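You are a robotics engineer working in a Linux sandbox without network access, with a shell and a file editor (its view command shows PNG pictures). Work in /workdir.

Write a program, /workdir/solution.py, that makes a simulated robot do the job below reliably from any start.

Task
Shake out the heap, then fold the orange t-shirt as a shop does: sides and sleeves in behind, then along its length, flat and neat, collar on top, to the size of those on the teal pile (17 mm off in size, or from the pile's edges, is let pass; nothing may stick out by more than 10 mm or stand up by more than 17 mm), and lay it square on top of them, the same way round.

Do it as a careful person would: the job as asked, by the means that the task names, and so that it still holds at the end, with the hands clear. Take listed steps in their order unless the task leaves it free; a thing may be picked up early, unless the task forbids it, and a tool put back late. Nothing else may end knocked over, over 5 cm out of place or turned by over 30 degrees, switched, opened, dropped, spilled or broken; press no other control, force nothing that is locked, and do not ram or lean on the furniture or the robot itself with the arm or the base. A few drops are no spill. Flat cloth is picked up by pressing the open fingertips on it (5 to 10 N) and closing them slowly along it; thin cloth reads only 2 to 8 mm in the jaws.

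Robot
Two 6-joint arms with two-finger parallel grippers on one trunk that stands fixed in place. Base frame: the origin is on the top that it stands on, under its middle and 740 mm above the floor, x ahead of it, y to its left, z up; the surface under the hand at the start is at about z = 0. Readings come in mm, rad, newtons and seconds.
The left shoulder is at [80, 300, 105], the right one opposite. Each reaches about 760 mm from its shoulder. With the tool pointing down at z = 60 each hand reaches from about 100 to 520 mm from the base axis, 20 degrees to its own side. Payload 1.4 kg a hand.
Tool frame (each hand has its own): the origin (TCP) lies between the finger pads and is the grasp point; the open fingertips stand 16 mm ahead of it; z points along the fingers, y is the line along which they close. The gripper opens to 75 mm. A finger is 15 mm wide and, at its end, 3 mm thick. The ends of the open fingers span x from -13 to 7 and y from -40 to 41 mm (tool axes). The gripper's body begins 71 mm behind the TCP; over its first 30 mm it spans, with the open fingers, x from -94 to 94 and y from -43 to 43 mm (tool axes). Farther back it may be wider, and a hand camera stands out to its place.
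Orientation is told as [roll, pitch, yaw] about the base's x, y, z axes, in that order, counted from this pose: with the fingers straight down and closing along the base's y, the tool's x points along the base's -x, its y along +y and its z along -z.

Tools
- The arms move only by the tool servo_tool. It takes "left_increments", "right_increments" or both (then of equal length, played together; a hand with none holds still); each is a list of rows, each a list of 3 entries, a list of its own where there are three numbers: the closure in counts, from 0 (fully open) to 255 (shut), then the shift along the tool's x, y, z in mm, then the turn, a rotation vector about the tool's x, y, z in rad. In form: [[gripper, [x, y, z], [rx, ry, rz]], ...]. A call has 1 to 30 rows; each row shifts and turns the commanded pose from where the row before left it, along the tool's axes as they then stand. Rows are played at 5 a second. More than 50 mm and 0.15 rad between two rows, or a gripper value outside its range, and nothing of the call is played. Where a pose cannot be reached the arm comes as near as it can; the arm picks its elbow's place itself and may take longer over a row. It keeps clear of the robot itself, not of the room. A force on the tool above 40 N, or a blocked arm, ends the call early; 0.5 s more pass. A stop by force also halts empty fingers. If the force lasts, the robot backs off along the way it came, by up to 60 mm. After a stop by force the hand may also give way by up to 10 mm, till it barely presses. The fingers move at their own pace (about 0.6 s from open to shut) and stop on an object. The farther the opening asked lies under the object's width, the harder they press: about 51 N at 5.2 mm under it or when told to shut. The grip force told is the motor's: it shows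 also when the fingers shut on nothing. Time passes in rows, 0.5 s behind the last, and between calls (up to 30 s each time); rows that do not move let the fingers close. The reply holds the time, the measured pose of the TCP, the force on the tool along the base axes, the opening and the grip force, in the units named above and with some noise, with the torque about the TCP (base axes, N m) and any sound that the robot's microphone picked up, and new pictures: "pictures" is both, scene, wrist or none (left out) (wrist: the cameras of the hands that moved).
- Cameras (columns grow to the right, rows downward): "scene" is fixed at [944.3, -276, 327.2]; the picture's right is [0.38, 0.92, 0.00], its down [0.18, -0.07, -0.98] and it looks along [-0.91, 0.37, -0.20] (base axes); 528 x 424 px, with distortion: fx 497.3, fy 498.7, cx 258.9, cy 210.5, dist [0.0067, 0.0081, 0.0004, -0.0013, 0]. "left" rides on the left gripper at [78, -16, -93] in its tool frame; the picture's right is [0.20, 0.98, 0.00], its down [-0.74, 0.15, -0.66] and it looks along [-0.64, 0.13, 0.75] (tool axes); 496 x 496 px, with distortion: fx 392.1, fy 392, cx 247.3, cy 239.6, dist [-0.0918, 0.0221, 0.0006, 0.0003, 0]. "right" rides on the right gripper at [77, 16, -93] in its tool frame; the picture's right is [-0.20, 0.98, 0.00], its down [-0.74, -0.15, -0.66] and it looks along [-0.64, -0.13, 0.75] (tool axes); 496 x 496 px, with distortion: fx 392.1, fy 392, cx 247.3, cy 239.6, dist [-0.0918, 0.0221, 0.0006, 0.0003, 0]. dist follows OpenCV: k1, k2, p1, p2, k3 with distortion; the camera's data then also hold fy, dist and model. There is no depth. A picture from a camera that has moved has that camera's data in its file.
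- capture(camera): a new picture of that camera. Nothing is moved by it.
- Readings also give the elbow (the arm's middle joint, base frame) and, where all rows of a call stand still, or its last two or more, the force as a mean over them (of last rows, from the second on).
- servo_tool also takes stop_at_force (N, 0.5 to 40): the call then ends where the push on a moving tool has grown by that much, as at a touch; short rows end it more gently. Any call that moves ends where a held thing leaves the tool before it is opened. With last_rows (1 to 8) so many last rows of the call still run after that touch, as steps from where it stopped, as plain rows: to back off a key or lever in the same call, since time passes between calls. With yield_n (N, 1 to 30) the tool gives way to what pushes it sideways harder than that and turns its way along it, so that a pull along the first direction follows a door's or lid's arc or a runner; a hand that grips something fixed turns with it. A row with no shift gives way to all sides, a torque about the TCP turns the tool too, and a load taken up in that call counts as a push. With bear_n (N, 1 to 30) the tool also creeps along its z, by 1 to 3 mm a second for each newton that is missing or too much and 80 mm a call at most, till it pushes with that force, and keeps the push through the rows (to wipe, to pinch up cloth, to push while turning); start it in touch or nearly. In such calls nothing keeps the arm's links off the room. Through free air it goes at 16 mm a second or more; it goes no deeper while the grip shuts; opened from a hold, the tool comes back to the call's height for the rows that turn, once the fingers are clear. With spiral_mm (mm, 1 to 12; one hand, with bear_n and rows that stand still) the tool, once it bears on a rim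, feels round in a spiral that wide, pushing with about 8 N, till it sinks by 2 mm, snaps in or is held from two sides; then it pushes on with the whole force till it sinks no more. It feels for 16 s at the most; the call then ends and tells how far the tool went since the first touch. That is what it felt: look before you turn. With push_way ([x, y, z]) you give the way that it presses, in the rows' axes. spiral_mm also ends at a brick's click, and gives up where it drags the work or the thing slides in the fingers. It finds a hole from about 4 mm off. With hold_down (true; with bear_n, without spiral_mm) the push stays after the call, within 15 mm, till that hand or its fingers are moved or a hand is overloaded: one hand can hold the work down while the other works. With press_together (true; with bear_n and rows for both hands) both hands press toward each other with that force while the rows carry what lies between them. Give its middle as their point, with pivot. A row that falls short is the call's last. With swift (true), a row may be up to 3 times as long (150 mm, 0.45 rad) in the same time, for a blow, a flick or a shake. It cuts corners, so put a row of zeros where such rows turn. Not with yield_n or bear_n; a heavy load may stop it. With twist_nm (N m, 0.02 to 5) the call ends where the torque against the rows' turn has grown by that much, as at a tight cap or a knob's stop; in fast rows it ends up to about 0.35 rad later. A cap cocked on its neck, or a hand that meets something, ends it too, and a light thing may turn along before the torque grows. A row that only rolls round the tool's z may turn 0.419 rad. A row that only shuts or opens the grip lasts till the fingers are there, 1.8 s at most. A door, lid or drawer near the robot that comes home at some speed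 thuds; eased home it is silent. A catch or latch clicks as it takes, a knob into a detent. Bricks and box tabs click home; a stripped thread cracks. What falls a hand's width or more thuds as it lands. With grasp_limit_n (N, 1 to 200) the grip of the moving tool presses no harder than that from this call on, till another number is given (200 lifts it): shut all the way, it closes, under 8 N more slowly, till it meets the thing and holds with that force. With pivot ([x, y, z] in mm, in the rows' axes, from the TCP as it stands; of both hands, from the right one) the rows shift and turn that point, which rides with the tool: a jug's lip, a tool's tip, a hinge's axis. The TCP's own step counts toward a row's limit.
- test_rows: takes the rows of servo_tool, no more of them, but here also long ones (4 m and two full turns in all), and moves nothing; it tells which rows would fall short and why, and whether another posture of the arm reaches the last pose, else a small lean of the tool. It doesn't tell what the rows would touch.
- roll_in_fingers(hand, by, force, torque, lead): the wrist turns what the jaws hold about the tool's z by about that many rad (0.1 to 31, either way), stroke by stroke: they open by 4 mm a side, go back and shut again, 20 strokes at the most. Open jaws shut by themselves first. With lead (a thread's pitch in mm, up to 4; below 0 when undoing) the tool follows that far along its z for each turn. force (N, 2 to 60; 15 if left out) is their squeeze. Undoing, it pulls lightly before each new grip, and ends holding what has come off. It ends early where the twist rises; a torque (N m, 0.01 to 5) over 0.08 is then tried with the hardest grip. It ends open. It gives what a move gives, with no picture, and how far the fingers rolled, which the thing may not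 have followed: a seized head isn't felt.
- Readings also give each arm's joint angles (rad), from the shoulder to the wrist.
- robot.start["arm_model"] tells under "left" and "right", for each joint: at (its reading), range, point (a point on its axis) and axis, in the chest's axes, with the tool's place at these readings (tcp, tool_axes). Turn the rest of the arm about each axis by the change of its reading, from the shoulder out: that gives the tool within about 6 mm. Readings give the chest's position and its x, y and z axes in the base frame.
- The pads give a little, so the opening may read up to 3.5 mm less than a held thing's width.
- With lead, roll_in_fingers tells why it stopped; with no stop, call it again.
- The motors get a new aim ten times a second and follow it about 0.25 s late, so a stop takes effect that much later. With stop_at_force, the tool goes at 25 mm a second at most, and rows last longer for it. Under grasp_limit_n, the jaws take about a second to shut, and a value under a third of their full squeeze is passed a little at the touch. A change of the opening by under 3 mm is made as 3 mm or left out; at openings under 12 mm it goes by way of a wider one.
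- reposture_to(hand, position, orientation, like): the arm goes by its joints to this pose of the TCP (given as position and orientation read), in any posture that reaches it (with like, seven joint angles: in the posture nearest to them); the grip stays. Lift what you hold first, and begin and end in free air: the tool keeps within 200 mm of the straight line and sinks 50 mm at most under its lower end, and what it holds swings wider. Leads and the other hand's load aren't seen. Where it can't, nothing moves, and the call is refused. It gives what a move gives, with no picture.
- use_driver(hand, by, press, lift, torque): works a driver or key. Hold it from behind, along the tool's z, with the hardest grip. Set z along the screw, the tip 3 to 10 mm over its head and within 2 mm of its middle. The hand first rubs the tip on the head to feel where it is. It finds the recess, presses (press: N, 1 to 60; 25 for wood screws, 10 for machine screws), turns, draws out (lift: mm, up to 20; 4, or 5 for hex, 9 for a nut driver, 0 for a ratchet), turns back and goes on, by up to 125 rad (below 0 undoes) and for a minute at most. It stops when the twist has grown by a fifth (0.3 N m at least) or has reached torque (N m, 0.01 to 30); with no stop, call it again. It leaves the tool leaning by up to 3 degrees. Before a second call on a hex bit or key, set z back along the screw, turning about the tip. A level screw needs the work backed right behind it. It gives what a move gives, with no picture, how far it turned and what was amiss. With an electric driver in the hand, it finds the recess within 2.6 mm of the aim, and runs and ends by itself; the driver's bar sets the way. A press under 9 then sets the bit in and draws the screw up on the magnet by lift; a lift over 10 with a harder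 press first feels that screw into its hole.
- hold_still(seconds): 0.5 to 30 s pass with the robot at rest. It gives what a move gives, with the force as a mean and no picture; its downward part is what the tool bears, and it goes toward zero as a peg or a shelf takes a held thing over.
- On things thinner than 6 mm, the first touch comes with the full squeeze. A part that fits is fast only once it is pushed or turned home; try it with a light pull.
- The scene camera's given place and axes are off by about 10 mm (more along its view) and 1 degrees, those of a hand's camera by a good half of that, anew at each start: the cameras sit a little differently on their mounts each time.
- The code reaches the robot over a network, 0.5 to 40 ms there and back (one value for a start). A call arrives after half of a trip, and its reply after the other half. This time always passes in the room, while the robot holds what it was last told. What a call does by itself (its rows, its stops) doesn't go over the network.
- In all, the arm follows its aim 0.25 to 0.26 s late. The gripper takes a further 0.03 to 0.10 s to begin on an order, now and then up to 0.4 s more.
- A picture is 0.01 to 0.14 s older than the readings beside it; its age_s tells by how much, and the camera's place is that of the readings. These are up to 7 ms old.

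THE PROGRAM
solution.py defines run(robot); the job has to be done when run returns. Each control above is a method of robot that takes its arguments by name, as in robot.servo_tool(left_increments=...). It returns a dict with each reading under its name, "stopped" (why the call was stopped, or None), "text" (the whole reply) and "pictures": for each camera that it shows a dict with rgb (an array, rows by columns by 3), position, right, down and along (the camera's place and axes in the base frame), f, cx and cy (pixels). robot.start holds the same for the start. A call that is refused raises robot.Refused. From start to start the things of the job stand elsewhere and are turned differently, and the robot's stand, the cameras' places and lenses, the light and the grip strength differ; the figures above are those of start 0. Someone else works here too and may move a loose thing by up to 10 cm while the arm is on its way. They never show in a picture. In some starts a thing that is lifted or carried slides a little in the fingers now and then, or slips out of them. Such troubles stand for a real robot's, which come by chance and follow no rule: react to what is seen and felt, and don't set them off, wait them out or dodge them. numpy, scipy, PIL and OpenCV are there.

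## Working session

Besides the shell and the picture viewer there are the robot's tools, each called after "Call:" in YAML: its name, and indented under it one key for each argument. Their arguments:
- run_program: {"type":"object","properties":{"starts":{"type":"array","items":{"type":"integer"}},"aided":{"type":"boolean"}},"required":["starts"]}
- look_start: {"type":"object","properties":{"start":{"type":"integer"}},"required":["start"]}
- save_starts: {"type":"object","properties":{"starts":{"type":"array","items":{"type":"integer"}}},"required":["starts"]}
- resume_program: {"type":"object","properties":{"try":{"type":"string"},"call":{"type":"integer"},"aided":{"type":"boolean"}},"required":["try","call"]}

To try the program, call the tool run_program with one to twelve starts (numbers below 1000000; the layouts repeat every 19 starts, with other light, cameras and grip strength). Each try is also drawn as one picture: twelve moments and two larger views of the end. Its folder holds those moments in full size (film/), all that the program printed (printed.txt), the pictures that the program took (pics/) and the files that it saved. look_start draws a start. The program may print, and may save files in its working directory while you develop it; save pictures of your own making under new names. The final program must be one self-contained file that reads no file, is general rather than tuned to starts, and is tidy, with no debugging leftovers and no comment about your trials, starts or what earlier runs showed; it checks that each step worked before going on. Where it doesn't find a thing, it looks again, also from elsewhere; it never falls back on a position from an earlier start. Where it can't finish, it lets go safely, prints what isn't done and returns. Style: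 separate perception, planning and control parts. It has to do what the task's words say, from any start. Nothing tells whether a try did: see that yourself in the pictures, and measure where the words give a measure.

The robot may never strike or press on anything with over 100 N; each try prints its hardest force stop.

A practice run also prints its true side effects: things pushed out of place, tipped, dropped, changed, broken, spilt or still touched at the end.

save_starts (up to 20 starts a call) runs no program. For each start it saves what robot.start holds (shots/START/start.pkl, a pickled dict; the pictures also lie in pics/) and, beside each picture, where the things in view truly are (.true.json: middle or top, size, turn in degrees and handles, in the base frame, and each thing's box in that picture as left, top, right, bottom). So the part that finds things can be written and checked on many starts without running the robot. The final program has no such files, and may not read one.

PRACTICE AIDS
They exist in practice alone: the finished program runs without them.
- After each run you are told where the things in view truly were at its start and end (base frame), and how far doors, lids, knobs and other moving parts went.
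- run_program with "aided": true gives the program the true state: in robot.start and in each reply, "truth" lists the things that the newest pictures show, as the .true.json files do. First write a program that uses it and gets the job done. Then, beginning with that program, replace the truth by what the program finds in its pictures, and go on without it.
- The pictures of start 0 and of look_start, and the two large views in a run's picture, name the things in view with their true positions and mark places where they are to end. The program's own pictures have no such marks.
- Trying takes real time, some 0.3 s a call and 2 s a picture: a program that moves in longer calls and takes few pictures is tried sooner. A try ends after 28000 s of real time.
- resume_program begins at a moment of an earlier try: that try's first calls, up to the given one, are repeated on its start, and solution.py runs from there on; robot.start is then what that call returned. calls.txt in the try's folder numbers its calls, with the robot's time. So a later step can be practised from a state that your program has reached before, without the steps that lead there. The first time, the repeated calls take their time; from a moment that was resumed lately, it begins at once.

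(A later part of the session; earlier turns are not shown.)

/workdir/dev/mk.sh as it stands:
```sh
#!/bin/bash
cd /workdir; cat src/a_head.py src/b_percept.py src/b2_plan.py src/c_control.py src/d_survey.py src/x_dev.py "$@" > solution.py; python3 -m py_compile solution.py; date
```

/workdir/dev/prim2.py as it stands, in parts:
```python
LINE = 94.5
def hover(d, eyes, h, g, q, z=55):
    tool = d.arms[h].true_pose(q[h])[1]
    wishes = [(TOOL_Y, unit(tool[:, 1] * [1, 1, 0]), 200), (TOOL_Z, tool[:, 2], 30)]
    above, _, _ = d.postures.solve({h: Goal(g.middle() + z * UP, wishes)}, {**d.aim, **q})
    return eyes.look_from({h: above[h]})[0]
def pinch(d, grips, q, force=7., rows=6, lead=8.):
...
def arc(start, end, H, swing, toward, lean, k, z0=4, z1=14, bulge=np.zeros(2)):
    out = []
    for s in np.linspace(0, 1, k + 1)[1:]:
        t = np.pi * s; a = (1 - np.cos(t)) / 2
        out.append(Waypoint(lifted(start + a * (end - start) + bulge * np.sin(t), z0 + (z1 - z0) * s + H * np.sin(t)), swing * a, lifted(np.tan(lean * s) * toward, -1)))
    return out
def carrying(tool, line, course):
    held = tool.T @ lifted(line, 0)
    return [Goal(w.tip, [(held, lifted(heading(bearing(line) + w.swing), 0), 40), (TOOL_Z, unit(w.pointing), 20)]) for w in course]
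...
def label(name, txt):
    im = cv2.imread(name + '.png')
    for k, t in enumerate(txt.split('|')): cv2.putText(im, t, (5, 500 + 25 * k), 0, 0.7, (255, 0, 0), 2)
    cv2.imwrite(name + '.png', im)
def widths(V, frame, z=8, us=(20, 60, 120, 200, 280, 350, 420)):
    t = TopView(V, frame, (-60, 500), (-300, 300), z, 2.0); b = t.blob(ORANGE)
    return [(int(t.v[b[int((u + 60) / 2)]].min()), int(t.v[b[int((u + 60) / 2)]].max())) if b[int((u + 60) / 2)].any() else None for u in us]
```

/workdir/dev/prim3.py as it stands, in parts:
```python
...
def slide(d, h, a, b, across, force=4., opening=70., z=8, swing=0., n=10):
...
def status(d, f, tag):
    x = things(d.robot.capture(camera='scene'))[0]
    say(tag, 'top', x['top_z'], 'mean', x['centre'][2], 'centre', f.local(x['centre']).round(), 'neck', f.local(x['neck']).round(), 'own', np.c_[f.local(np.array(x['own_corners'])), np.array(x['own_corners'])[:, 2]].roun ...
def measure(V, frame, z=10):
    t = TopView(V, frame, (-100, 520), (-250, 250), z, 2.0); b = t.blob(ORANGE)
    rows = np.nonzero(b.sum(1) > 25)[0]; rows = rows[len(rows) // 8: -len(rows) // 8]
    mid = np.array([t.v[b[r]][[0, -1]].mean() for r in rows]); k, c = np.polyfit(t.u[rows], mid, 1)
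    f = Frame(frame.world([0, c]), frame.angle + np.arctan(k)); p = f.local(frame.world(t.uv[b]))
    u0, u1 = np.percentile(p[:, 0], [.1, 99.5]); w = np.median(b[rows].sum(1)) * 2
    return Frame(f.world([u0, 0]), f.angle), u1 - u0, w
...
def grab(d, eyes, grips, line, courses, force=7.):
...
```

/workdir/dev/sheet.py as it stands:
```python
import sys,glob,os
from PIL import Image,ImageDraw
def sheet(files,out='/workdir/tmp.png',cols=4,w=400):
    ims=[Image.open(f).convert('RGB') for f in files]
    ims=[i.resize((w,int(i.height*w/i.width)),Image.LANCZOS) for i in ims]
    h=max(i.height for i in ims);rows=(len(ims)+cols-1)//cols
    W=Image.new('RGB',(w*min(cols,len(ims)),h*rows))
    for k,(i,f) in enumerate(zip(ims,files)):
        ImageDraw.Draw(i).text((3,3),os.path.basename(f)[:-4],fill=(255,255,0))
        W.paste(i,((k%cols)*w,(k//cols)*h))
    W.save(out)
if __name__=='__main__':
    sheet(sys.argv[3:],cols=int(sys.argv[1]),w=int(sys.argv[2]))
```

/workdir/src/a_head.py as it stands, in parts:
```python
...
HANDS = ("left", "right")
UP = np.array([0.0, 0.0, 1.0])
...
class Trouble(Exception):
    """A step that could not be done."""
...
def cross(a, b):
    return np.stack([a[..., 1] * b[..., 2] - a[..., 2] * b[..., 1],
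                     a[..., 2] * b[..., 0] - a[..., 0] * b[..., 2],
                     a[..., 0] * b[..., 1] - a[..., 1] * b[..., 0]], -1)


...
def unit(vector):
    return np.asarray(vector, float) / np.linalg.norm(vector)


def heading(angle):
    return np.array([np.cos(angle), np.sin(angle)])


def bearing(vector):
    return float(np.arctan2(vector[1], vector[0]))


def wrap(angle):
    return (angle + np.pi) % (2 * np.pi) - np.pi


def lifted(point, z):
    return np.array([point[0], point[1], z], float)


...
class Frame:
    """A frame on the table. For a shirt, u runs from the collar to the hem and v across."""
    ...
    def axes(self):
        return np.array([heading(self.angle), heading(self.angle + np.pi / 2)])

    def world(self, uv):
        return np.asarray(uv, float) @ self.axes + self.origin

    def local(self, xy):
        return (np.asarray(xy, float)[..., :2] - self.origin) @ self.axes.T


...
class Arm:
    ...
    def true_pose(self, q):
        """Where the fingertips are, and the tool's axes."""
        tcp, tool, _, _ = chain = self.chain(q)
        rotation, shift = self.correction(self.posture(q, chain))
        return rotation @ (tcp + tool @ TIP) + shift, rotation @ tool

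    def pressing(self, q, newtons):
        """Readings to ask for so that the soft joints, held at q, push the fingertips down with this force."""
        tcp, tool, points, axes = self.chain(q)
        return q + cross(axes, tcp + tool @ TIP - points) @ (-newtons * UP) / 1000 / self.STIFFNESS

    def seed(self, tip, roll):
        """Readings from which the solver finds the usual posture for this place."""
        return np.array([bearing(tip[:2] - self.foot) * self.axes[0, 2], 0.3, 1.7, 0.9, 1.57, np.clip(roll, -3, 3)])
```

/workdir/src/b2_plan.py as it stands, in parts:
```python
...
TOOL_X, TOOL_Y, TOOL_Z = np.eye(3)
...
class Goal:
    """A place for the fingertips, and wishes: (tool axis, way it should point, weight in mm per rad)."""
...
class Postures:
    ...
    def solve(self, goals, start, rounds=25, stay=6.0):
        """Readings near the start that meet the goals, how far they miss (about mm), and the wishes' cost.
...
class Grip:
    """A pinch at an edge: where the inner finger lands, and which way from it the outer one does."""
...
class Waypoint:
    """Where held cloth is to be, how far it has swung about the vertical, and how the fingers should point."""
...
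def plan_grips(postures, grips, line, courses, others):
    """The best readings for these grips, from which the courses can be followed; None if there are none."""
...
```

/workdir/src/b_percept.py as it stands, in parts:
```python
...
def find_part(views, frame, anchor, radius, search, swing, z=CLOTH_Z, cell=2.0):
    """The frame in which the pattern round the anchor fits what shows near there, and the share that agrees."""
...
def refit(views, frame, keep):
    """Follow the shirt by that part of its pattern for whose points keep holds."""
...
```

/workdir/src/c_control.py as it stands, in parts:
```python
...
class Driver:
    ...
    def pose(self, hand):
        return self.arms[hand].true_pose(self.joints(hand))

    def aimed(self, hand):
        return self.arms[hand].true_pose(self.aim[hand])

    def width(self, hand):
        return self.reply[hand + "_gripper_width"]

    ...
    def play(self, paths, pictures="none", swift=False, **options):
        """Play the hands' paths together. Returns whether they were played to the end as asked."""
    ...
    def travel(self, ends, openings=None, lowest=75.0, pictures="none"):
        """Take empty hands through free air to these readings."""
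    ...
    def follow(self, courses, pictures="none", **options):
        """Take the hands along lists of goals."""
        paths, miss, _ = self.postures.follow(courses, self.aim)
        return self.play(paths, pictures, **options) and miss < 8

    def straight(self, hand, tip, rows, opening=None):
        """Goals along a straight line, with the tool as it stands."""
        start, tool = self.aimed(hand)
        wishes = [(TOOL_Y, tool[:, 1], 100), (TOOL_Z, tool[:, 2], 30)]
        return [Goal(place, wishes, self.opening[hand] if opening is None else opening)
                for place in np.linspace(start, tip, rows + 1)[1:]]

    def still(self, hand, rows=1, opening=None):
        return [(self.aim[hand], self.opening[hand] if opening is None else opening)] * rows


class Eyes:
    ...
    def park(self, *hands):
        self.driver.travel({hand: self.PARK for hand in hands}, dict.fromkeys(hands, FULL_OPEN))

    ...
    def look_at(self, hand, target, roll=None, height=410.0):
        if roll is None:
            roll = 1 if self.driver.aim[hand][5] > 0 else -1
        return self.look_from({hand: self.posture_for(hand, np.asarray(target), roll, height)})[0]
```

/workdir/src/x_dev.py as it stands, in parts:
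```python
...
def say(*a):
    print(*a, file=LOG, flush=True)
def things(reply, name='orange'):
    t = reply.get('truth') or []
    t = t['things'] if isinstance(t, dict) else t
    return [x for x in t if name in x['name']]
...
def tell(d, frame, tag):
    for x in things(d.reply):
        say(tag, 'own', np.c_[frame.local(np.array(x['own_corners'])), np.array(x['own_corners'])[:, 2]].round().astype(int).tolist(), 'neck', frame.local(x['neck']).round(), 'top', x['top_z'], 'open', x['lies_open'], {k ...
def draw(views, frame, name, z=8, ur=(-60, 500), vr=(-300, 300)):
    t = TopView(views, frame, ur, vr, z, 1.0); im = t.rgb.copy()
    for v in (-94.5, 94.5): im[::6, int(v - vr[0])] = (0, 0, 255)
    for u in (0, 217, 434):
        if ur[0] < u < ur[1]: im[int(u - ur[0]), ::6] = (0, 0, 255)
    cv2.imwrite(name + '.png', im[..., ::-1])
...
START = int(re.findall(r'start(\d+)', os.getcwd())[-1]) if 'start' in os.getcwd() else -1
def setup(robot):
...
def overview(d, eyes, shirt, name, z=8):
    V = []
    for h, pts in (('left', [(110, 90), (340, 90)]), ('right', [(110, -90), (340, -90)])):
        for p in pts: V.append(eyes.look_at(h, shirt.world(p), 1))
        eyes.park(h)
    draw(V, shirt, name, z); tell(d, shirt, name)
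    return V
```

View /workdir/tmp.png

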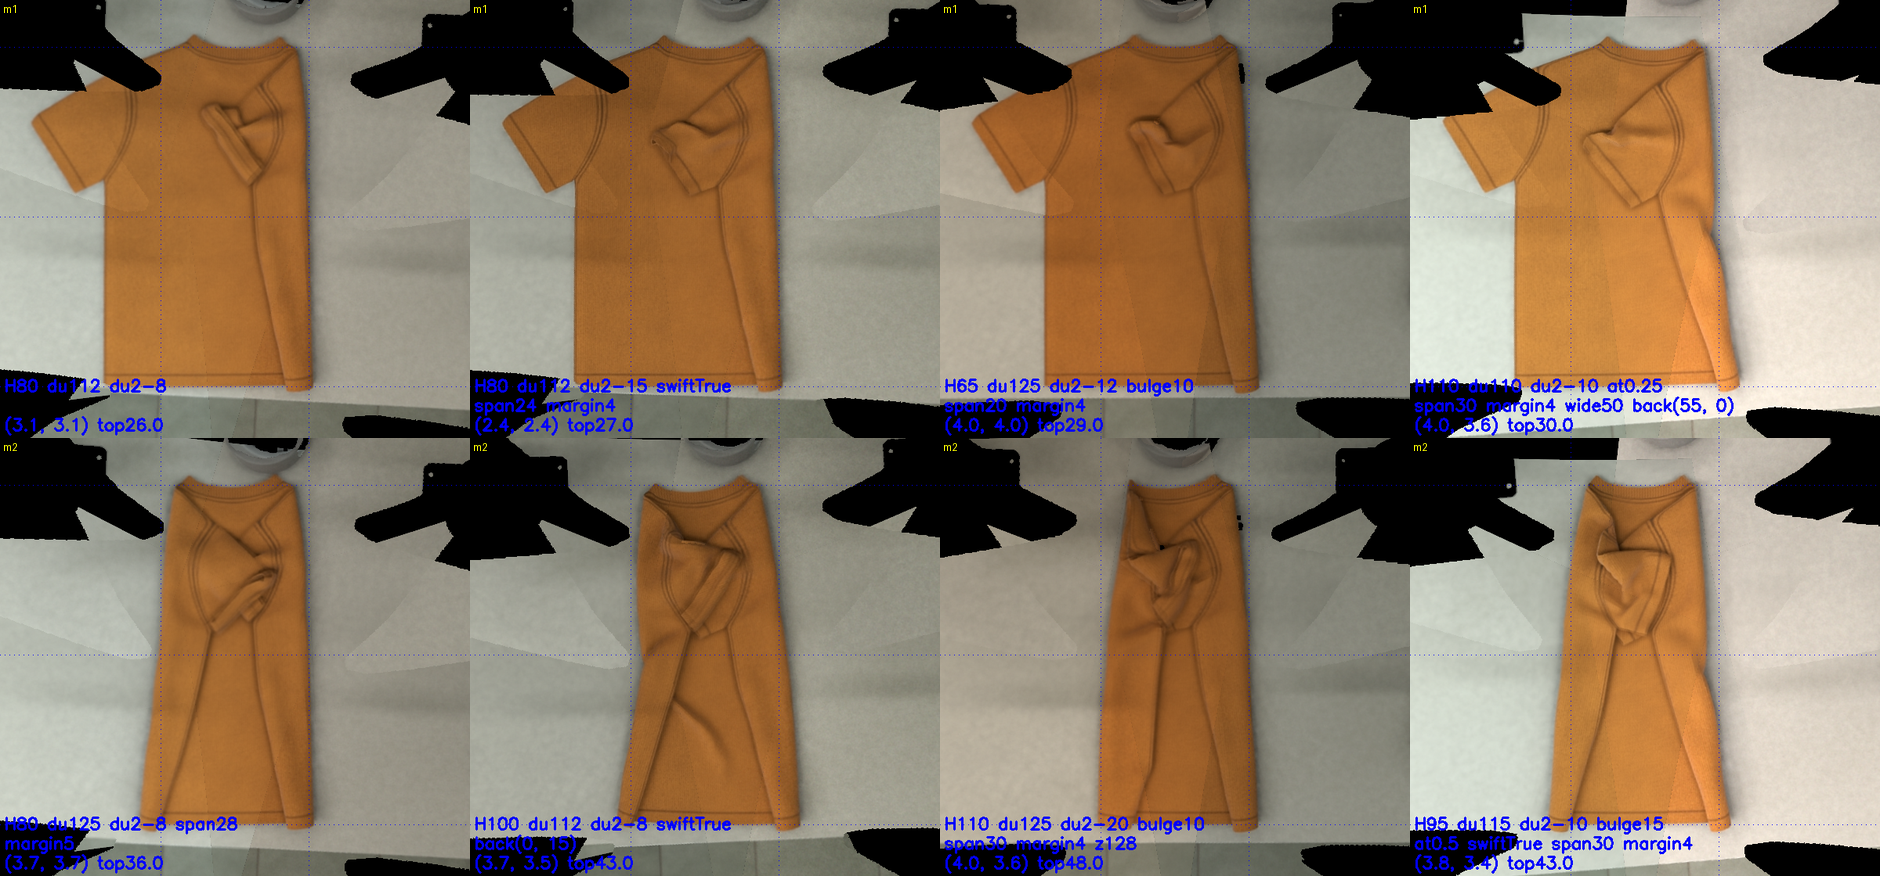

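```bash
cd /workdir && cat > dev/prim6.py <<'EOF'
def free_posture(d, h, tip):
    arm = d.arms[h]; out = unit(tip[:2] - arm.foot)
    wishes = [(TOOL_Y, cross(UP, lifted(out, 0)), 60), (TOOL_Z, -UP, 20)]
    q, miss, cost = d.postures.solve({h: Goal(tip, wishes)}, {**d.aim, h: arm.seed(tip, 0.)}, stay=1.)
    return q[h], 10 * miss + cost
def pat2(d, eyes, points, z=3., high=45., force=6., opening=20., hands=HANDS):
    costs = {h: sum(min(free_posture(d, h, lifted(p, z))[1], 100) for p in points) for h in hands}
    h = min(costs, key=costs.get); path = []
    for p in points:
        low, cost = free_posture(d, h, lifted(p, z))
        if cost > 40: say('   skip pat', p, cost); continue
        tool = d.arms[h].true_pose(low)[1]; wishes = [(TOOL_Y, tool[:, 1], 60), (TOOL_Z, tool[:, 2], 20)]
        mid, top = (d.postures.solve({h: Goal(lifted(p, z + k), wishes)}, {h: low})[0][h] for k in (high * .45, high))
        press = d.arms[h].pressing(low, force)
        path += [(q, opening) for q in (top, top, mid, press, press, mid, top)]
    d.travel({h: path[0][0]}, {h: opening}, lowest=z + high + 25)
    d.play({h: path})
    return h
def fold_side(d, eyes, shirt, sg, h, name, at=.35, span=24, margin=4, H=50, lean=.7, du=-12., bulge=30., line_v=LINE, z1=14, back=(45, 5), wide=40):
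    m = np.array([1, sg]); n = unit([.54, .84]) * m; anchor = np.array([125., 225]) * m
    g = (np.array([97, 261.]) + at * np.array([89, -57.])) * m - (span + margin) * n
    line = np.array([n[1], -n[0]])
    def plan(part, body, uv, start, k):
        v = sg * (2 * line_v + 10) - uv[1]
        swing = wrap(bearing((line * [1, -1]) @ body.axes) - bearing(line @ part.axes))
        return arc(start, body.world([uv[0] + du, v]), H, swing, (n * [-1, 1]) @ body.axes, lean, k, z1=z1, bulge=bulge * body.axes[0])
    G = Grip(shirt.world(g), n @ shirt.axes, span)
    cost, q = plan_grips(d.postures, {h: G}, line @ shirt.axes, {h: plan(shirt, shirt, g, G.point, 5)}, d.aim)
    say(name, 'plan cost', cost)
    if q is None: raise Trouble('no plan')
    part, agree = find_part([hover(d, eyes, h, G, q)], shirt, anchor, 75, 24, .2, cell=1.0)
    say(name, 'near', shirt.local(part.world(anchor)) - anchor, round(part.angle - shirt.angle, 2), round(agree, 2))
    G = Grip(part.world(g), n @ part.axes, span)
    landed, shift = pinch(d, {h: G}, q); w = d.width(h)
    course = plan(part, Frame(shirt.origin + shift[h], shirt.angle), part.local(landed[h]), d.pose(h)[0][:2], 16)
    d.follow({h: carrying(d.pose(h)[1], line @ part.axes, course)}, 'wrist'); w = (w, d.width(h))
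    let_go(d, [h], -(n * [-1, 1]) @ shirt.axes, wide, back)
    return w
def let_go(d, hs, way, wide, back):
    d.play({h: d.still(h, 2, wide) for h in hs})
    p = {h: d.aimed(h)[0] + lifted(back[0] * way, back[1]) for h in hs}
    d.follow({h: d.straight(h, p[h], 4) + d.straight(h, p[h] + 50 * UP, 1) for h in hs})
def hem_up(d, eyes, f, L, jobs, H=130, lean=.5, span=26, drag=45, to=-5., wide=40, back=(40, 5)):
    grips = {h: Grip(f.world([L - 5 - span, v]), f.axes[0], span, 3) for h, v in jobs.items()}
    def course(h, uv, start, k):
        out = start + drag * f.axes[0]
        return [Waypoint(lifted(start + t * drag * f.axes[0], 6 + 10 * t)) for t in np.linspace(0, 1, k // 5 + 1)[1:]] + arc(out, f.world([to + drag + L - uv[0], uv[1]]), H, 0, f.axes[0], lean, k, z0=16, z1=28)
    landed, shift = grab(d, eyes, grips, f.axes[1], {h: course(h, f.local(g.point), g.point, 5) for h, g in grips.items()})
    C = {h: carrying(d.pose(h)[1], f.axes[1], course(h, f.local(landed[h]), d.pose(h)[0][:2], 20)) for h in jobs}
    d.follow({h: c[:14] for h, c in C.items()}, 'both'); tell(d, f, 'hem top')
    d.follow({h: c[14:] for h, c in C.items()}, 'both'); tell(d, f, 'hem over')
    let_go(d, list(jobs), -f.axes[0], wide, back)
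    eyes.park(*jobs)
def transfer(d, eyes, f, L, pile, h='left', span=32, margin=-4, H=272, us=-35., ue=212., dip=15., power=1.5, back=(40, 5), lean=.5, hang=215.):
    arm = d.arms[h]
    g = Grip(f.world([L - margin - span, 0]), f.axes[0], span, 4)
    def course(start, k, sw):
        a = f.world([L - 70, 0]) - arm.foot; b = pile.world([us, 0]) - arm.foot
        ra, rb, ta, tb = np.linalg.norm(a), np.linalg.norm(b), bearing(a), bearing(b)
        out = [Waypoint(np.r_[start + (a + arm.foot - start) * t, 6 + (H - 6) * t]) for t in np.linspace(0, 1, k + 1)[1:]]
        out += [Waypoint(lifted(arm.foot + (ra + t * (rb - ra)) * heading(ta + t * (tb - ta)), H), sw * t) for t in np.linspace(0, 1, 2 * k + 1)[1:]]
        z0 = 42 + hang - dip
        out += [Waypoint(lifted(pile.world([us, 0]), H + t * (z0 - H)), sw) for t in np.linspace(0, 1, k // 3 + 1)[1:]]
        for t in np.linspace(0, np.pi / 2, 5 * k // 3 + 1)[1:]:
            s, c = np.sin(t), np.cos(t); r = (s ** power + abs(c) ** power) ** (-1 / power)
            out.append(Waypoint(lifted(pile.world([us + (ue - us) * s * r, 0]), 56 + (z0 - 56) * c * r), sw, lifted(-lean * s * pile.axes[0], -1)))
        return out
    sw = wrap(pile.angle - f.angle) + np.pi
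    grab(d, eyes, {h: g}, f.axes[1], {h: course(g.point, 3, sw)}, 8); tell(d, f, 'fold pinched')
    C = carrying(d.pose(h)[1], f.axes[1], course(d.pose(h)[0][:2], 12, sw))
    for a, b in ((0, 12), (12, 36), (36, 40), (40, 46), (46, 52), (52, 60)):
        d.follow({h: C[a:b]}, 'both'); tell(d, pile, 'carry%d tip %s' % (b, np.r_[pile.local(d.pose(h)[0]), d.pose(h)[0][2]].round()))
        say('      neck z', [x['neck'][2] for x in things(d.reply)])
    let_go(d, [h], pile.axes[0], 45, back)
def shift_pile(d, eyes, pile, move):
    c = pile.world([114, 0]); slide(d, 'left', c, c + move, pile.axes[1], z=42)
    eyes.look_at('left', c + move, 1)
    x = things(d.reply, 'teal'); say('pile', [(k['centre'], k['yaw']) for k in x], 'wanted', c + move)
    x = max(x, key=lambda x: x['centre'][2]); a = np.radians(x['yaw'] - 90)
    return Frame(np.array(x['centre'][:2]) - 114.5 * heading(a), a)
EOF
cat > dev/e15.py <<'EOF'
def run(robot):
    d, eyes, shirt = setup(robot)
    P = {2: dict(side=dict(H=50, du=-12, bulge=30), hem={'right': 0}, lay=dict()),
         5: dict(side=dict(H=40, du=-12, bulge=20), hem={'left': 0}, lay=dict(power=1.25)),
         12: dict(side=dict(H=60, du=-15, bulge=30), hem={'left': 52, 'right': -52}, lay=dict(power=1.8, span=26)),
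         21: dict(side=dict(H=50, du=-8, bulge=15), hem={'left': 52, 'right': -52}, lay=dict(us=-10, span=40)),
         24: dict(side=dict(H=50, du=-15, bulge=40, at=.25), hem={'right': 0}, lay=dict(us=0, dip=0, power=1.3)),
         4: dict(side=dict(H=35, du=-10, bulge=30, at=.25), hem={'right': 0}, lay=dict(us=-45, dip=30)),
         13: dict(side=dict(H=50, du=-12, bulge=30, at=.45), hem={'right': 0}, lay=dict(margin=-10, span=36)),
         17: dict(side=dict(H=65, du=-10, bulge=20, span=30), hem={'left': 52, 'right': -52}, lay=dict(margin=4))}[START]
    edge = 92.
    for sg in (1, -1):
        h, name = HANDS[sg < 0], 'm%d' % (1 + (sg < 0))
        w = fold_side(d, eyes, shirt, sg, h, name, line_v=LINE, **P['side'])
        eyes.park(h)
        keep = (lambda uv: uv[:, 1] < 50) if sg > 0 else (lambda uv: np.abs(uv[:, 1]) < 58)
        V = [eyes.look_at(h, shirt.world([u, 40 * sg]), 1) for u in (110, 340)]
        if sg > 0: shirt = refit(V, shirt, keep)
        W = [k[sg > 0] for k in widths(V, shirt)]; draw(V, shirt, name + 'a'); x = things(d.reply)[0]
        line = np.polyfit((20, 60, 120, 200, 280, 350, 420), W, 1)
        g = pat2(d, eyes, [shirt.world([u, np.polyval(line, u) - 12 * sg]) for u in np.linspace(30, 415, 8)], hands=[h]); eyes.park(g)
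        V = overview(d, eyes, shirt, name)
        if sg > 0: shirt = refit(V, shirt, keep)
        draw(V, shirt, name); y = things(d.reply)[0]
        txt = ' '.join(f'{k}{v}' for k, v in P['side'].items()) + f"|{w} top{x['top_z']} {y['top_z']}"
        say('RESULT', START, name, txt, W, [k[sg > 0] for k in widths(V, shirt)]); label(name, txt)
    f, L, W = measure(V, shirt, 6); say('RESULT strip', L, W)
    g = pat2(d, eyes, [f.world([u, v]) for u, v in ((110, 30), (150, 30), (150, -30), (110, -30), (130, 0))], z=6, high=55); eyes.park(g); status(d, f, 'RESULT patted')
    hem_up(d, eyes, f, L, P['hem'])
    V = [eyes.look_at('right', f.world([150, 0]), 1)]; eyes.park('right'); f, L, W = measure(V, f, 12); draw(V, f, 'packet', 15); say('RESULT packet', L, W, 'top', things(d.robot.capture(camera='scene'))[0]['top_z'])
    eyes.look_at('left', np.array([330., 400]), 1)
    x = max(things(d.reply, 'teal'), key=lambda x: x['centre'][2]); a = np.radians(x['yaw'] - 90)
    pile = Frame(np.array(x['centre'][:2]) - 114.5 * heading(a), a)
    out = pile.world([P['lay'].get('us', -35), 0]) - d.arms['left'].foot; need = 208 - np.linalg.norm(out)
    if need > 5: pile = shift_pile(d, eyes, pile, unit(out) * (need + 8))
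    transfer(d, eyes, f, L, pile, **P['lay'])
    V = [eyes.look_at('left', pile.world([114, 0]), 1)]; draw(V, pile, 'laid', 55, (-80, 320), (-200, 200)); tell(d, pile, 'RESULT laid')
    pat2(d, eyes, [pile.world([u, v]) for u, vs in ((205, (-60, 0, 60)), (130, (60, 0, -60)), (55, (-60, 0, 60))) for v in vs], z=50, high=60, hands=['left'])
    V = [eyes.look_at('left', pile.world([114, 0]), 1)]; draw(V, pile, 'end', 55, (-80, 320), (-200, 200)); tell(d, pile, 'RESULT end')
    eyes.park('left')
EOF
dev/mk.sh dev/prim2.py dev/prim3.py dev/prim6.py dev/e15.py
```

```text
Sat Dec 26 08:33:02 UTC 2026
```

Call:
run_program:
  starts: [2,5,12,21,24,4,13,17]
  aided: true

```text
start 2: the program ran to its end; ended at 222 s after 85 calls; force stops 0; side effects: none; picture: runs/020_start2/film.png
truly, at the start (base frame, mm): orange t-shirt middle [288.0, -26.0, 2.0], its own corners (two of the hem, then the upper outer ends) [[514.0, 147.0, 2.0], [524.0, -186.0, 2.0], [181.0, -282.0, 3.0], [166.0, 223.0, 3.0]], the middle of its top edge [85.0, -32.0, 2.0], 100% lying open; folded teal t-shirt middle [337.0, 416.0, 31.0], turned 76.0 degrees; folded teal t-shirt middle [328.0, 416.0, 10.0], turned 73.0 degrees
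truly, at the end (base frame, mm): orange t-shirt middle [334.0, 403.0, 57.0], its own corners (two of the hem, then the upper outer ends) [[249.0, 392.0, 43.0], [263.0, 420.0, 43.0], [283.0, 375.0, 63.0], [278.0, 406.0, 65.0]], the middle of its top edge [253.0, 455.0, 44.0], 24% lying open; folded teal t-shirt middle [338.0, 418.0, 31.0], turned 76.0 degrees; folded teal t-shirt middle [328.0, 418.0, 10.0], turned 73.0 degrees

start 5: the program ran to its end; ended at 218 s after 85 calls; force stops 0; side effects: none; picture: runs/020_start5/film.png
truly, at the start (base frame, mm): orange t-shirt middle [277.0, 8.0, 2.0], its own corners (two of the hem, then the upper outer ends) [[502.0, 183.0, 2.0], [514.0, -150.0, 2.0], [171.0, -249.0, 3.0], [153.0, 256.0, 3.0]], the middle of its top edge [74.0, 0.0, 2.0], 100% lying open; folded teal t-shirt middle [352.0, 366.0, 31.0], turned 92.0 degrees; folded teal t-shirt middle [342.0, 361.0, 10.0], turned 90.0 degrees
truly, at the end (base frame, mm): orange t-shirt middle [347.0, 324.0, 40.0], its own corners (two of the hem, then the upper outer ends) [[393.0, 294.0, 54.0], [374.0, 493.0, 23.0], [311.0, 257.0, 9.0], [372.0, 277.0, 18.0]], the middle of its top edge [347.0, 185.0, 2.0], 36% lying open; folded teal t-shirt middle [385.0, 384.0, 31.0], turned 82.0 degrees; folded teal t-shirt middle [374.0, 387.0, 10.0], turned 79.0 degrees

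start 12: the program ran to its end; ended at 218 s after 81 calls; force stops 0; side effects: none; picture: runs/020_start12/film.png
truly, at the start (base frame, mm): orange t-shirt middle [294.0, -8.0, 2.0], its own corners (two of the hem, then the upper outer ends) [[543.0, 131.0, 2.0], [505.0, -200.0, 2.0], [152.0, -246.0, 3.0], [208.0, 255.0, 3.0]], the middle of its top edge [92.0, 14.0, 2.0], 100% lying open; folded teal t-shirt middle [400.0, 511.0, 31.0], turned 73.0 degrees; folded teal t-shirt middle [390.0, 510.0, 10.0], turned 71.0 degrees
truly, at the end (base frame, mm): orange t-shirt middle [394.0, 515.0, 58.0], its own corners (two of the hem, then the upper outer ends) [[324.0, 470.0, 45.0], [369.0, 579.0, 43.0], [314.0, 504.0, 44.0], [348.0, 585.0, 49.0]], the middle of its top edge [311.0, 558.0, 45.0], 23% lying open; folded teal t-shirt middle [398.0, 511.0, 31.0], turned 73.0 degrees; folded teal t-shirt middle [389.0, 510.0, 10.0], turned 71.0 degrees

start 21: the program ran to its end; ended at 206 s after 80 calls; force stops 0; side effects: none; picture: runs/020_start21/film.png
truly, at the start (base frame, mm): orange t-shirt middle [288.0, -26.0, 2.0], its own corners (two of the hem, then the upper outer ends) [[514.0, 147.0, 2.0], [524.0, -186.0, 2.0], [181.0, -282.0, 3.0], [166.0, 223.0, 3.0]], the middle of its top edge [85.0, -32.0, 2.0], 100% lying open; folded teal t-shirt middle [337.0, 416.0, 31.0], turned 76.0 degrees; folded teal t-shirt middle [328.0, 416.0, 10.0], turned 73.0 degrees
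truly, at the end (base frame, mm): orange t-shirt middle [357.0, 412.0, 54.0], its own corners (two of the hem, then the upper outer ends) [[266.0, 372.0, 43.0], [272.0, 541.0, 33.0], [341.0, 370.0, 63.0], [368.0, 441.0, 50.0]], the middle of its top edge [259.0, 439.0, 43.0], 29% lying open; folded teal t-shirt middle [337.0, 416.0, 31.0], turned 76.0 degrees; folded teal t-shirt middle [328.0, 416.0, 10.0], turned 73.0 degrees

start 24: the program ran to its end; ended at 222 s after 86 calls; force stops 0; side effects: none; picture: runs/020_start24/film.png
truly, at the start (base frame, mm): orange t-shirt middle [277.0, 8.0, 2.0], its own corners (two of the hem, then the upper outer ends) [[502.0, 183.0, 2.0], [514.0, -150.0, 2.0], [171.0, -249.0, 3.0], [153.0, 256.0, 3.0]], the middle of its top edge [74.0, 0.0, 2.0], 100% lying open; folded teal t-shirt middle [352.0, 366.0, 31.0], turned 92.0 degrees; folded teal t-shirt middle [342.0, 361.0, 10.0], turned 90.0 degrees
truly, at the end (base frame, mm): orange t-shirt middle [349.0, 371.0, 58.0], its own corners (two of the hem, then the upper outer ends) [[273.0, 260.0, 25.0], [321.0, 390.0, 43.0], [290.0, 333.0, 58.0], [284.0, 416.0, 50.0]], the middle of its top edge [270.0, 378.0, 50.0], 24% lying open; folded teal t-shirt middle [363.0, 369.0, 31.0], turned 89.0 degrees; folded teal t-shirt middle [352.0, 368.0, 10.0], turned 86.0 degrees

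start 4: the program ran to its end; ended at 207 s after 80 calls; force stops 0; side effects: none; picture: runs/020_start4/film.png
truly, at the start (base frame, mm): orange t-shirt middle [291.0, -32.0, 2.0], its own corners (two of the hem, then the upper outer ends) [[520.0, 138.0, 2.0], [525.0, -195.0, 2.0], [180.0, -286.0, 3.0], [172.0, 218.0, 3.0]], the middle of its top edge [88.0, -35.0, 2.0], 100% lying open; folded teal t-shirt middle [257.0, 483.0, 31.0], turned 71.0 degrees; folded teal t-shirt middle [248.0, 481.0, 10.0], turned 69.0 degrees
truly, at the end (base frame, mm): orange t-shirt middle [231.0, 492.0, 55.0], its own corners (two of the hem, then the upper outer ends) [[291.0, 455.0, 47.0], [222.0, 499.0, 69.0], [229.0, 440.0, 50.0], [269.0, 517.0, 47.0]], the middle of its top edge [325.0, 434.0, 43.0], 25% lying open; folded teal t-shirt middle [257.0, 483.0, 31.0], turned 71.0 degrees; folded teal t-shirt middle [248.0, 481.0, 10.0], turned 69.0 degrees

start 13: the program ran to its end; ended at 217 s after 84 calls; force stops 1, the hardest at 40 N; side effects: tee pile was pushed out of place; picture: runs/020_start13/film.png
truly, at the start (base frame, mm): orange t-shirt middle [304.0, -64.0, 2.0], its own corners (two of the hem, then the upper outer ends) [[549.0, 81.0, 2.0], [520.0, -251.0, 2.0], [167.0, -306.0, 3.0], [212.0, 197.0, 3.0]], the middle of its top edge [102.0, -46.0, 2.0], 100% lying open; folded teal t-shirt middle [292.0, 377.0, 31.0], turned 78.0 degrees; folded teal t-shirt middle [282.0, 378.0, 10.0], turned 75.0 degrees
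truly, at the end (base frame, mm): orange t-shirt middle [318.0, 363.0, 44.0], its own corners (two of the hem, then the upper outer ends) [[330.0, 397.0, 77.0], [316.0, 499.0, 43.0], [312.0, 298.0, 12.0], [360.0, 323.0, 43.0]], the middle of its top edge [379.0, 246.0, 2.0], 32% lying open; folded teal t-shirt middle [328.0, 425.0, 31.0], turned 77.0 degrees; folded teal t-shirt middle [317.0, 425.0, 10.0], turned 74.0 degrees

start 17: the program ran to its end; ended at 207 s after 81 calls; force stops 0; side effects: none; picture: runs/020_start17/film.png
truly, at the start (base frame, mm): orange t-shirt middle [282.0, -1.0, 2.0], its own corners (two of the hem, then the upper outer ends) [[512.0, 167.0, 2.0], [515.0, -165.0, 2.0], [169.0, -254.0, 3.0], [165.0, 250.0, 3.0]], the middle of its top edge [79.0, -3.0, 2.0], 100% lying open; folded teal t-shirt middle [344.0, 417.0, 31.0], turned 72.0 degrees; folded teal t-shirt middle [335.0, 415.0, 10.0], turned 69.0 degrees
truly, at the end (base frame, mm): orange t-shirt middle [331.0, 411.0, 54.0], its own corners (two of the hem, then the upper outer ends) [[240.0, 384.0, 43.0], [269.0, 522.0, 34.0], [280.0, 386.0, 49.0], [319.0, 463.0, 55.0]], the middle of its top edge [262.0, 439.0, 43.0], 29% lying open; folded teal t-shirt middle [344.0, 417.0, 31.0], turned 72.0 degrees; folded teal t-shirt middle [335.0, 415.0, 10.0], turned 69.0 degrees
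```

```bash
cd /workdir && grep -h RESULT runs/020_*/log.txt | grep -E " m[12] " | cut -c1-220; python3 dev/sheet.py 8 240 runs/020_start{2,5,12,21,24,4,13,17}/m1.png runs/020_start{2,5,12,21,24,4,13,17}/m2.png runs/020_start{2,5,12,21,24,4,13,17}/packet.png runs/020_start{2,5,12,21,24,4,13,17}/laid.png runs/020_start{2,5,12,21,24,4,13,17}/end.png
```

```text
RESULT 12 m1 H60 du-15 bulge30|(2.4, 2.4) top35.0 32.0 [74, 78, 80, 84, 84, 86, 86] [78, 84, 86, 94, 94, 96, 94]
RESULT 12 m2 H60 du-15 bulge30|(2.6, 2.4) top43.0 43.0 [-34, -52, -60, -78, -88, -96, -102] [-44, -56, -64, -78, -90, -102, -90]
RESULT 13 m1 H50 du-12 bulge30 at0.45|(3.0, 2.8) top39.0 36.0 [78, 84, 88, 94, 96, 98, 102] [88, 92, 94, 100, 102, 102, 100]
RESULT 13 m2 H50 du-12 bulge30 at0.45|(3.0, 2.8) top44.0 44.0 [-64, -72, -80, -88, -94, -100, -102] [-68, -76, -86, -92, -104, -110, -116]
RESULT 17 m1 H65 du-10 bulge20 span30|(4.3, 4.0) top26.0 24.0 [88, 90, 92, 90, 90, 92, 92] [96, 98, 100, 102, 104, 106, 106]
RESULT 17 m2 H65 du-10 bulge20 span30|(4.3, 4.0) top30.0 29.0 [-82, -88, -90, -94, -98, -98, -98] [-86, -90, -94, -98, -102, -112, -104]
RESULT 2 m1 H50 du-12 bulge30|(2.7, 2.7) top36.0 39.0 [80, 84, 84, 86, 88, 88, 90] [88, 90, 94, 96, 96, 98, 94]
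RESULT 2 m2 H50 du-12 bulge30|(2.4, 2.4) top42.0 39.0 [-66, -70, -78, -86, -90, -94, -96] [-68, -74, -80, -88, -94, -98, -104]
RESULT 21 m1 H50 du-8 bulge15|(2.4, 2.4) top27.0 21.0 [84, 86, 88, 90, 92, 94, 98] [92, 92, 96, 104, 108, 110, 108]
RESULT 21 m2 H50 du-8 bulge15|(2.2, 2.1) top38.0 31.0 [-74, -78, -82, -90, -92, -96, -96] [-78, -82, -86, -92, -96, -106, -112]
RESULT 24 m1 H50 du-15 bulge40 at0.25|(2.8, 2.6) top26.0 21.0 [92, 92, 90, 90, 90, 92, 92] [100, 98, 98, 96, 96, 98, 96]
RESULT 24 m2 H50 du-15 bulge40 at0.25|(2.6, 2.1) top39.0 38.0 [-86, -90, -92, -94, -94, -94, -96] [-88, -92, -96, -98, -98, -100, -102]
RESULT 4 m1 H35 du-10 bulge30 at0.25|(3.2, 3.2) top26.0 20.0 [90, 90, 88, 88, 90, 92, 94] [98, 98, 96, 96, 98, 104, 104]
RESULT 4 m2 H35 du-10 bulge30 at0.25|(2.6, 2.3) top38.0 38.0 [-70, -78, -86, -90, -96, -102, -104] [-74, -80, -88, -92, -104, -110, -112]
RESULT 5 m1 H40 du-12 bulge20|(2.7, 2.5) top26.0 20.0 [94, 94, 92, 90, 92, 94, 94] [98, 98, 98, 102, 106, 106, 106]
RESULT 5 m2 H40 du-12 bulge20|(2.1, 2.1) top49.0 38.0 [-82, -88, -96, -94, -96, -100, -102] [-82, -92, -98, -100, -108, -108, -110]
```

View /workdir/tmp.png

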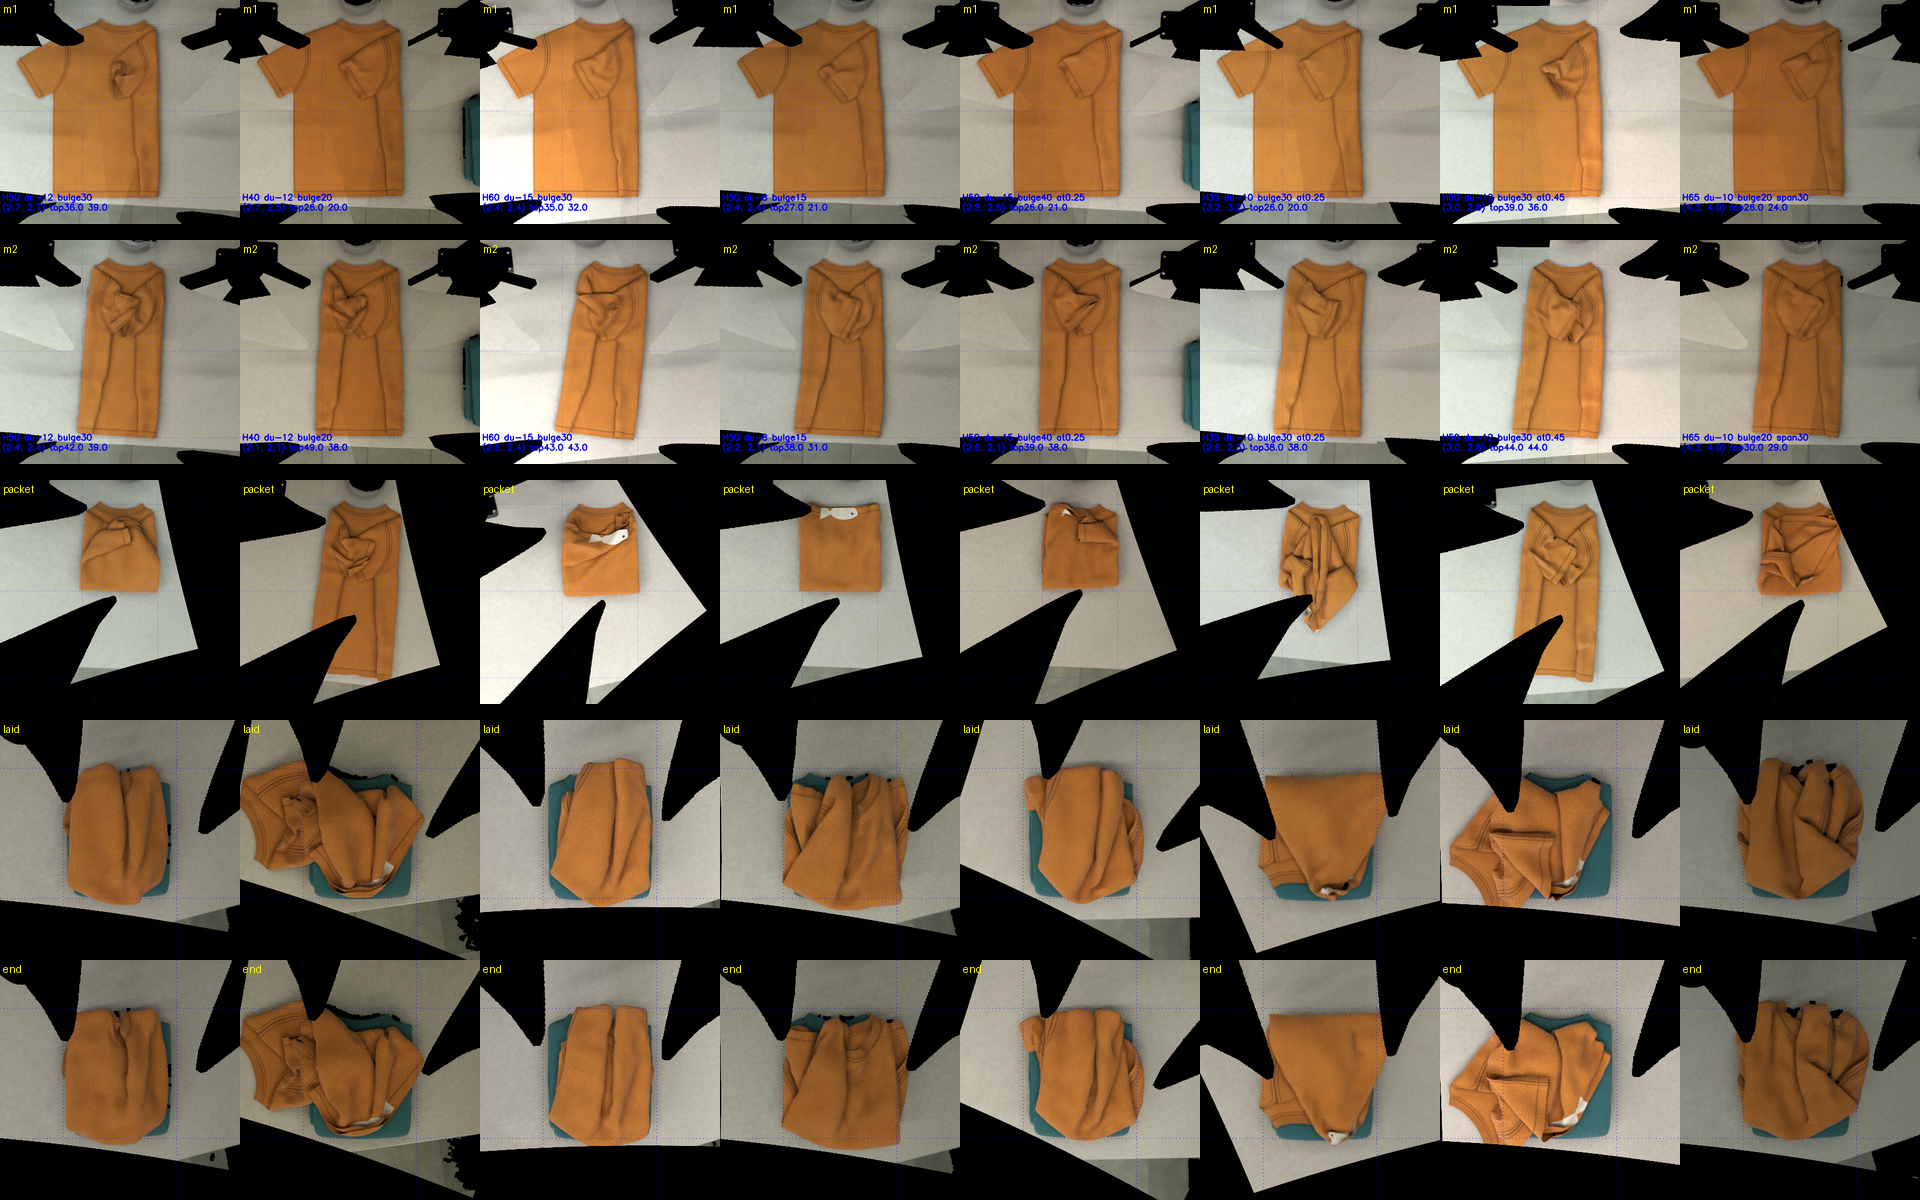

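```bash
cd /workdir && grep -v '^  \[' runs/020_start21/log.txt | sed -n '/RESULT strip/,$p' | cut -c1-200; ls runs/020_start21/pics | grep png | tail -32 | tr '\n' ' '; for s in 5 13 4 17; do echo $s; grep -v '^  \[' runs/020_start$s/log.txt | sed -n '/RESULT strip/,/RESULT packet/p' | cut -c1-170; done
```

```text
RESULT strip 430.9232162527493 202.0
RESULT patted top 27.0 mean 6.0 centre [210.  -2.] neck [10. -1.] own [[426, 63, 6], [428, -89, 7], [91, 34, 12], [121, -44, 12]]
plan cost 41.27526744951679
   landed left out -2.0 side 3.4 tipz 3.2 level -0.011
   landed right out -3.4 side -3.3 tipz 3.3 level 0.008
   shift {'left': array([ 7. , -1.1]), 'right': array([6.5, 3.4])} miss 0.14201411361305058 True [3.0, 2.2]
hem top own [[265, 65, 149], [285, -71, 159], [135, 30, 12], [166, -47, 12]] neck [53. -7.] top 177.0 open 0.34 {}
hem over own [[78, 60, 28], [88, -75, 47], [134, 30, 9], [165, -47, 11]] neck [53. -7.] top 57.0 open 0.28 {}
RESULT packet 217.64711170477102 204.0 top 35.0
plan cost 26.157725408413302
   landed left out 0.3 side -1.1 tipz 6.0 level -0.001
   shift {'left': array([ 5.6, -0. ])} miss 0.006808776409860988 True [4.0]
fold pinched own [[7, 71, 11], [5, -71, 15], [107, 36, 9], [136, -42, 11]] neck [26.  1.] top 35.0 open 0.27 {}
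carry12 tip [ 140. -447.  264.] own [[81, -416, 33], [100, -493, 45], [137, -421, 160], [167, -470, 189]] neck [ 127. -459.] top 277.0 open 0.11 {}
      neck z [73.0]
carry36 tip [-12.   1. 271.] own [[57, -59, 48], [-19, 82, 57], [2, -21, 166], [-16, 25, 193]] neck [30. 10.] top 289.0 open 0.11 {}
      neck z [79.0]
carry40 tip [-11.  -1. 245.] own [[54, -66, 45], [0, 79, 29], [0, -26, 141], [-13, 24, 165]] neck [33.  7.] top 262.0 open 0.12 {}
      neck z [53.0]
carry46 tip [ 79.  -1. 207.] own [[53, -65, 44], [8, 86, 26], [45, -35, 115], [60, 28, 131]] neck [32.  6.] top 223.0 open 0.12 {}
      neck z [43.0]
carry52 tip [150.  -1. 156.] own [[54, -64, 43], [14, 93, 47], [83, -31, 91], [110, 28, 90]] neck [34.  5.] top 174.0 open 0.19 {}
      neck z [43.0]
carry60 tip [208.  -1.  60.] own [[57, -64, 43], [17, 102, 44], [125, -38, 73], [139, 30, 52]] neck [39.  6.] top 104.0 open 0.26 {}
      neck z [47.0]
RESULT laid own [[57, -64, 43], [17, 103, 42], [123, -40, 71], [137, 30, 52]] neck [37.  4.] top 103.0 open 0.27 {}
RESULT end own [[56, -60, 43], [21, 106, 33], [130, -44, 63], [139, 32, 50]] neck [33.  3.] top 79.0 open 0.29 {}
056_right.png 058_right.png 066_scene.png 069_left.png 069_right.png 070_left.png 070_right.png 072_left.png 072_right.png 072_scene.png 073_left.png 073_right.png 073_scene.png 077_right.png 080_scene.png 081_left.png 085_left.png 086_left.png 087_left.png 087_scene.png 088_left.png 088_scene.png 089_left.png 089_scene.png 090_left.png 090_scene.png 091_left.png 091_scene.png 092_left.png 092_scene.png 095_left.png 102_left.png 5
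RESULT strip 433.67703220336193 206.0
RESULT patted top 35.0 mean 6.0 centre [210.  -2.] neck [11. -3.] own [[429, 74, 7], [431, -85, 6], [90, 19, 14], [103, -43, 10]]
plan cost 14.777738151757026
   landed left out -1.5 side 1.3 tipz 1.6 level -0.013
   shift {'left': array([ 2.8, -0.4])} miss 0.03159262139481518 True [0.0]
hem top own [[433, 73, 7], [433, -84, 7], [90, 19, 14], [103, -43, 10]] neck [11. -3.] top 35.0 open 0.58 {}
hem over own [[433, 73, 7], [433, -84, 7], [90, 19, 14], [103, -43, 10]] neck [11. -3.] top 35.0 open 0.58 {}
RESULT packet 433.76740734725666 192.0 top 35.0
13
RESULT strip 430.570108520898 202.0
RESULT patted top 27.0 mean 6.0 centre [212.  -0.] neck [11. -1.] own [[422, 62, 6], [430, -78, 6], [104, 29, 23], [117, -31, 11]]
plan cost 3.648598339113776
   landed right out -0.6 side -0.5 tipz 0.8 level 0.002
   shift {'right': array([1.7, 0.3])} miss 0.046376174078407745 True [0.0]
hem top own [[426, 63, 6], [434, -78, 7], [104, 29, 23], [117, -31, 11]] neck [11. -1.] top 27.0 open 0.57 {}
hem over own [[426, 63, 6], [434, -78, 7], [104, 29, 23], [117, -31, 11]] neck [11. -1.] top 27.0 open 0.57 {}
RESULT packet 434.3694775415928 194.0 top 27.0
4
RESULT strip 432.6685949484989 196.0
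RESULT patted top 31.0 mean 6.0 centre [210.  -2.] neck [10. -2.] own [[431, 83, 7], [431, -80, 6], [99, 33, 12], [97, -49, 7]]
plan cost 14.2341919868924
   landed right out 0.3 side 0.1 tipz 4.6 level -0.002
   shift {'right': array([ 4.8, -0.7])} miss 0.015785807738257038 True [2.0]
hem top own [[402, -12, 32], [349, -16, 44], [151, 28, 12], [154, -54, 7]] neck [ 63. -13.] top 134.0 open 0.47 {}
hem over own [[250, -3, 43], [201, -18, 46], [148, 29, 9], [150, -53, 5]] neck [ 61. -13.] top 57.0 open 0.33 {}
RESULT packet 306.84795286754365 188.0 top 56.0
17
RESULT strip 430.648402578754 202.0
RESULT patted top 26.0 mean 6.0 centre [209.   1.] neck [10.  1.] own [[426, 77, 6], [428, -78, 6], [95, 50, 13], [101, -40, 6]]
plan cost 52.19515385720297
   landed left out -1.8 side 3.6 tipz 2.5 level 0.002
   landed right out -1.8 side -3.0 tipz 2.3 level 0.005
   shift {'left': array([ 5.5, -1.7]), 'right': array([4.7, 1. ])} miss 0.1379801133561991 True [3.6, 2.0]
hem top own [[264, 71, 147], [303, -15, 71], [128, 63, 14], [132, -26, 6]] neck [41. 17.] top 160.0 open 0.38 {}
hem over own [[88, 70, 25], [168, -17, 25], [129, 63, 10], [132, -26, 6]] neck [41. 17.] top 59.0 open 0.3 {}
RESULT packet 226.49154464746582 198.0 top 59.0
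```

```bash
cd /workdir && R=runs/020_start21/pics; python3 dev/sheet.py 5 380 $R/081_left.png $R/085_left.png $R/086_left.png $R/087_left.png $R/087_scene.png $R/088_left.png $R/088_scene.png $R/089_left.png $R/090_left.png $R/090_scene.png $R/091_left.png $R/091_scene.png $R/092_left.png $R/092_scene.png $R/095_left.png
```

```text
(no output)
```

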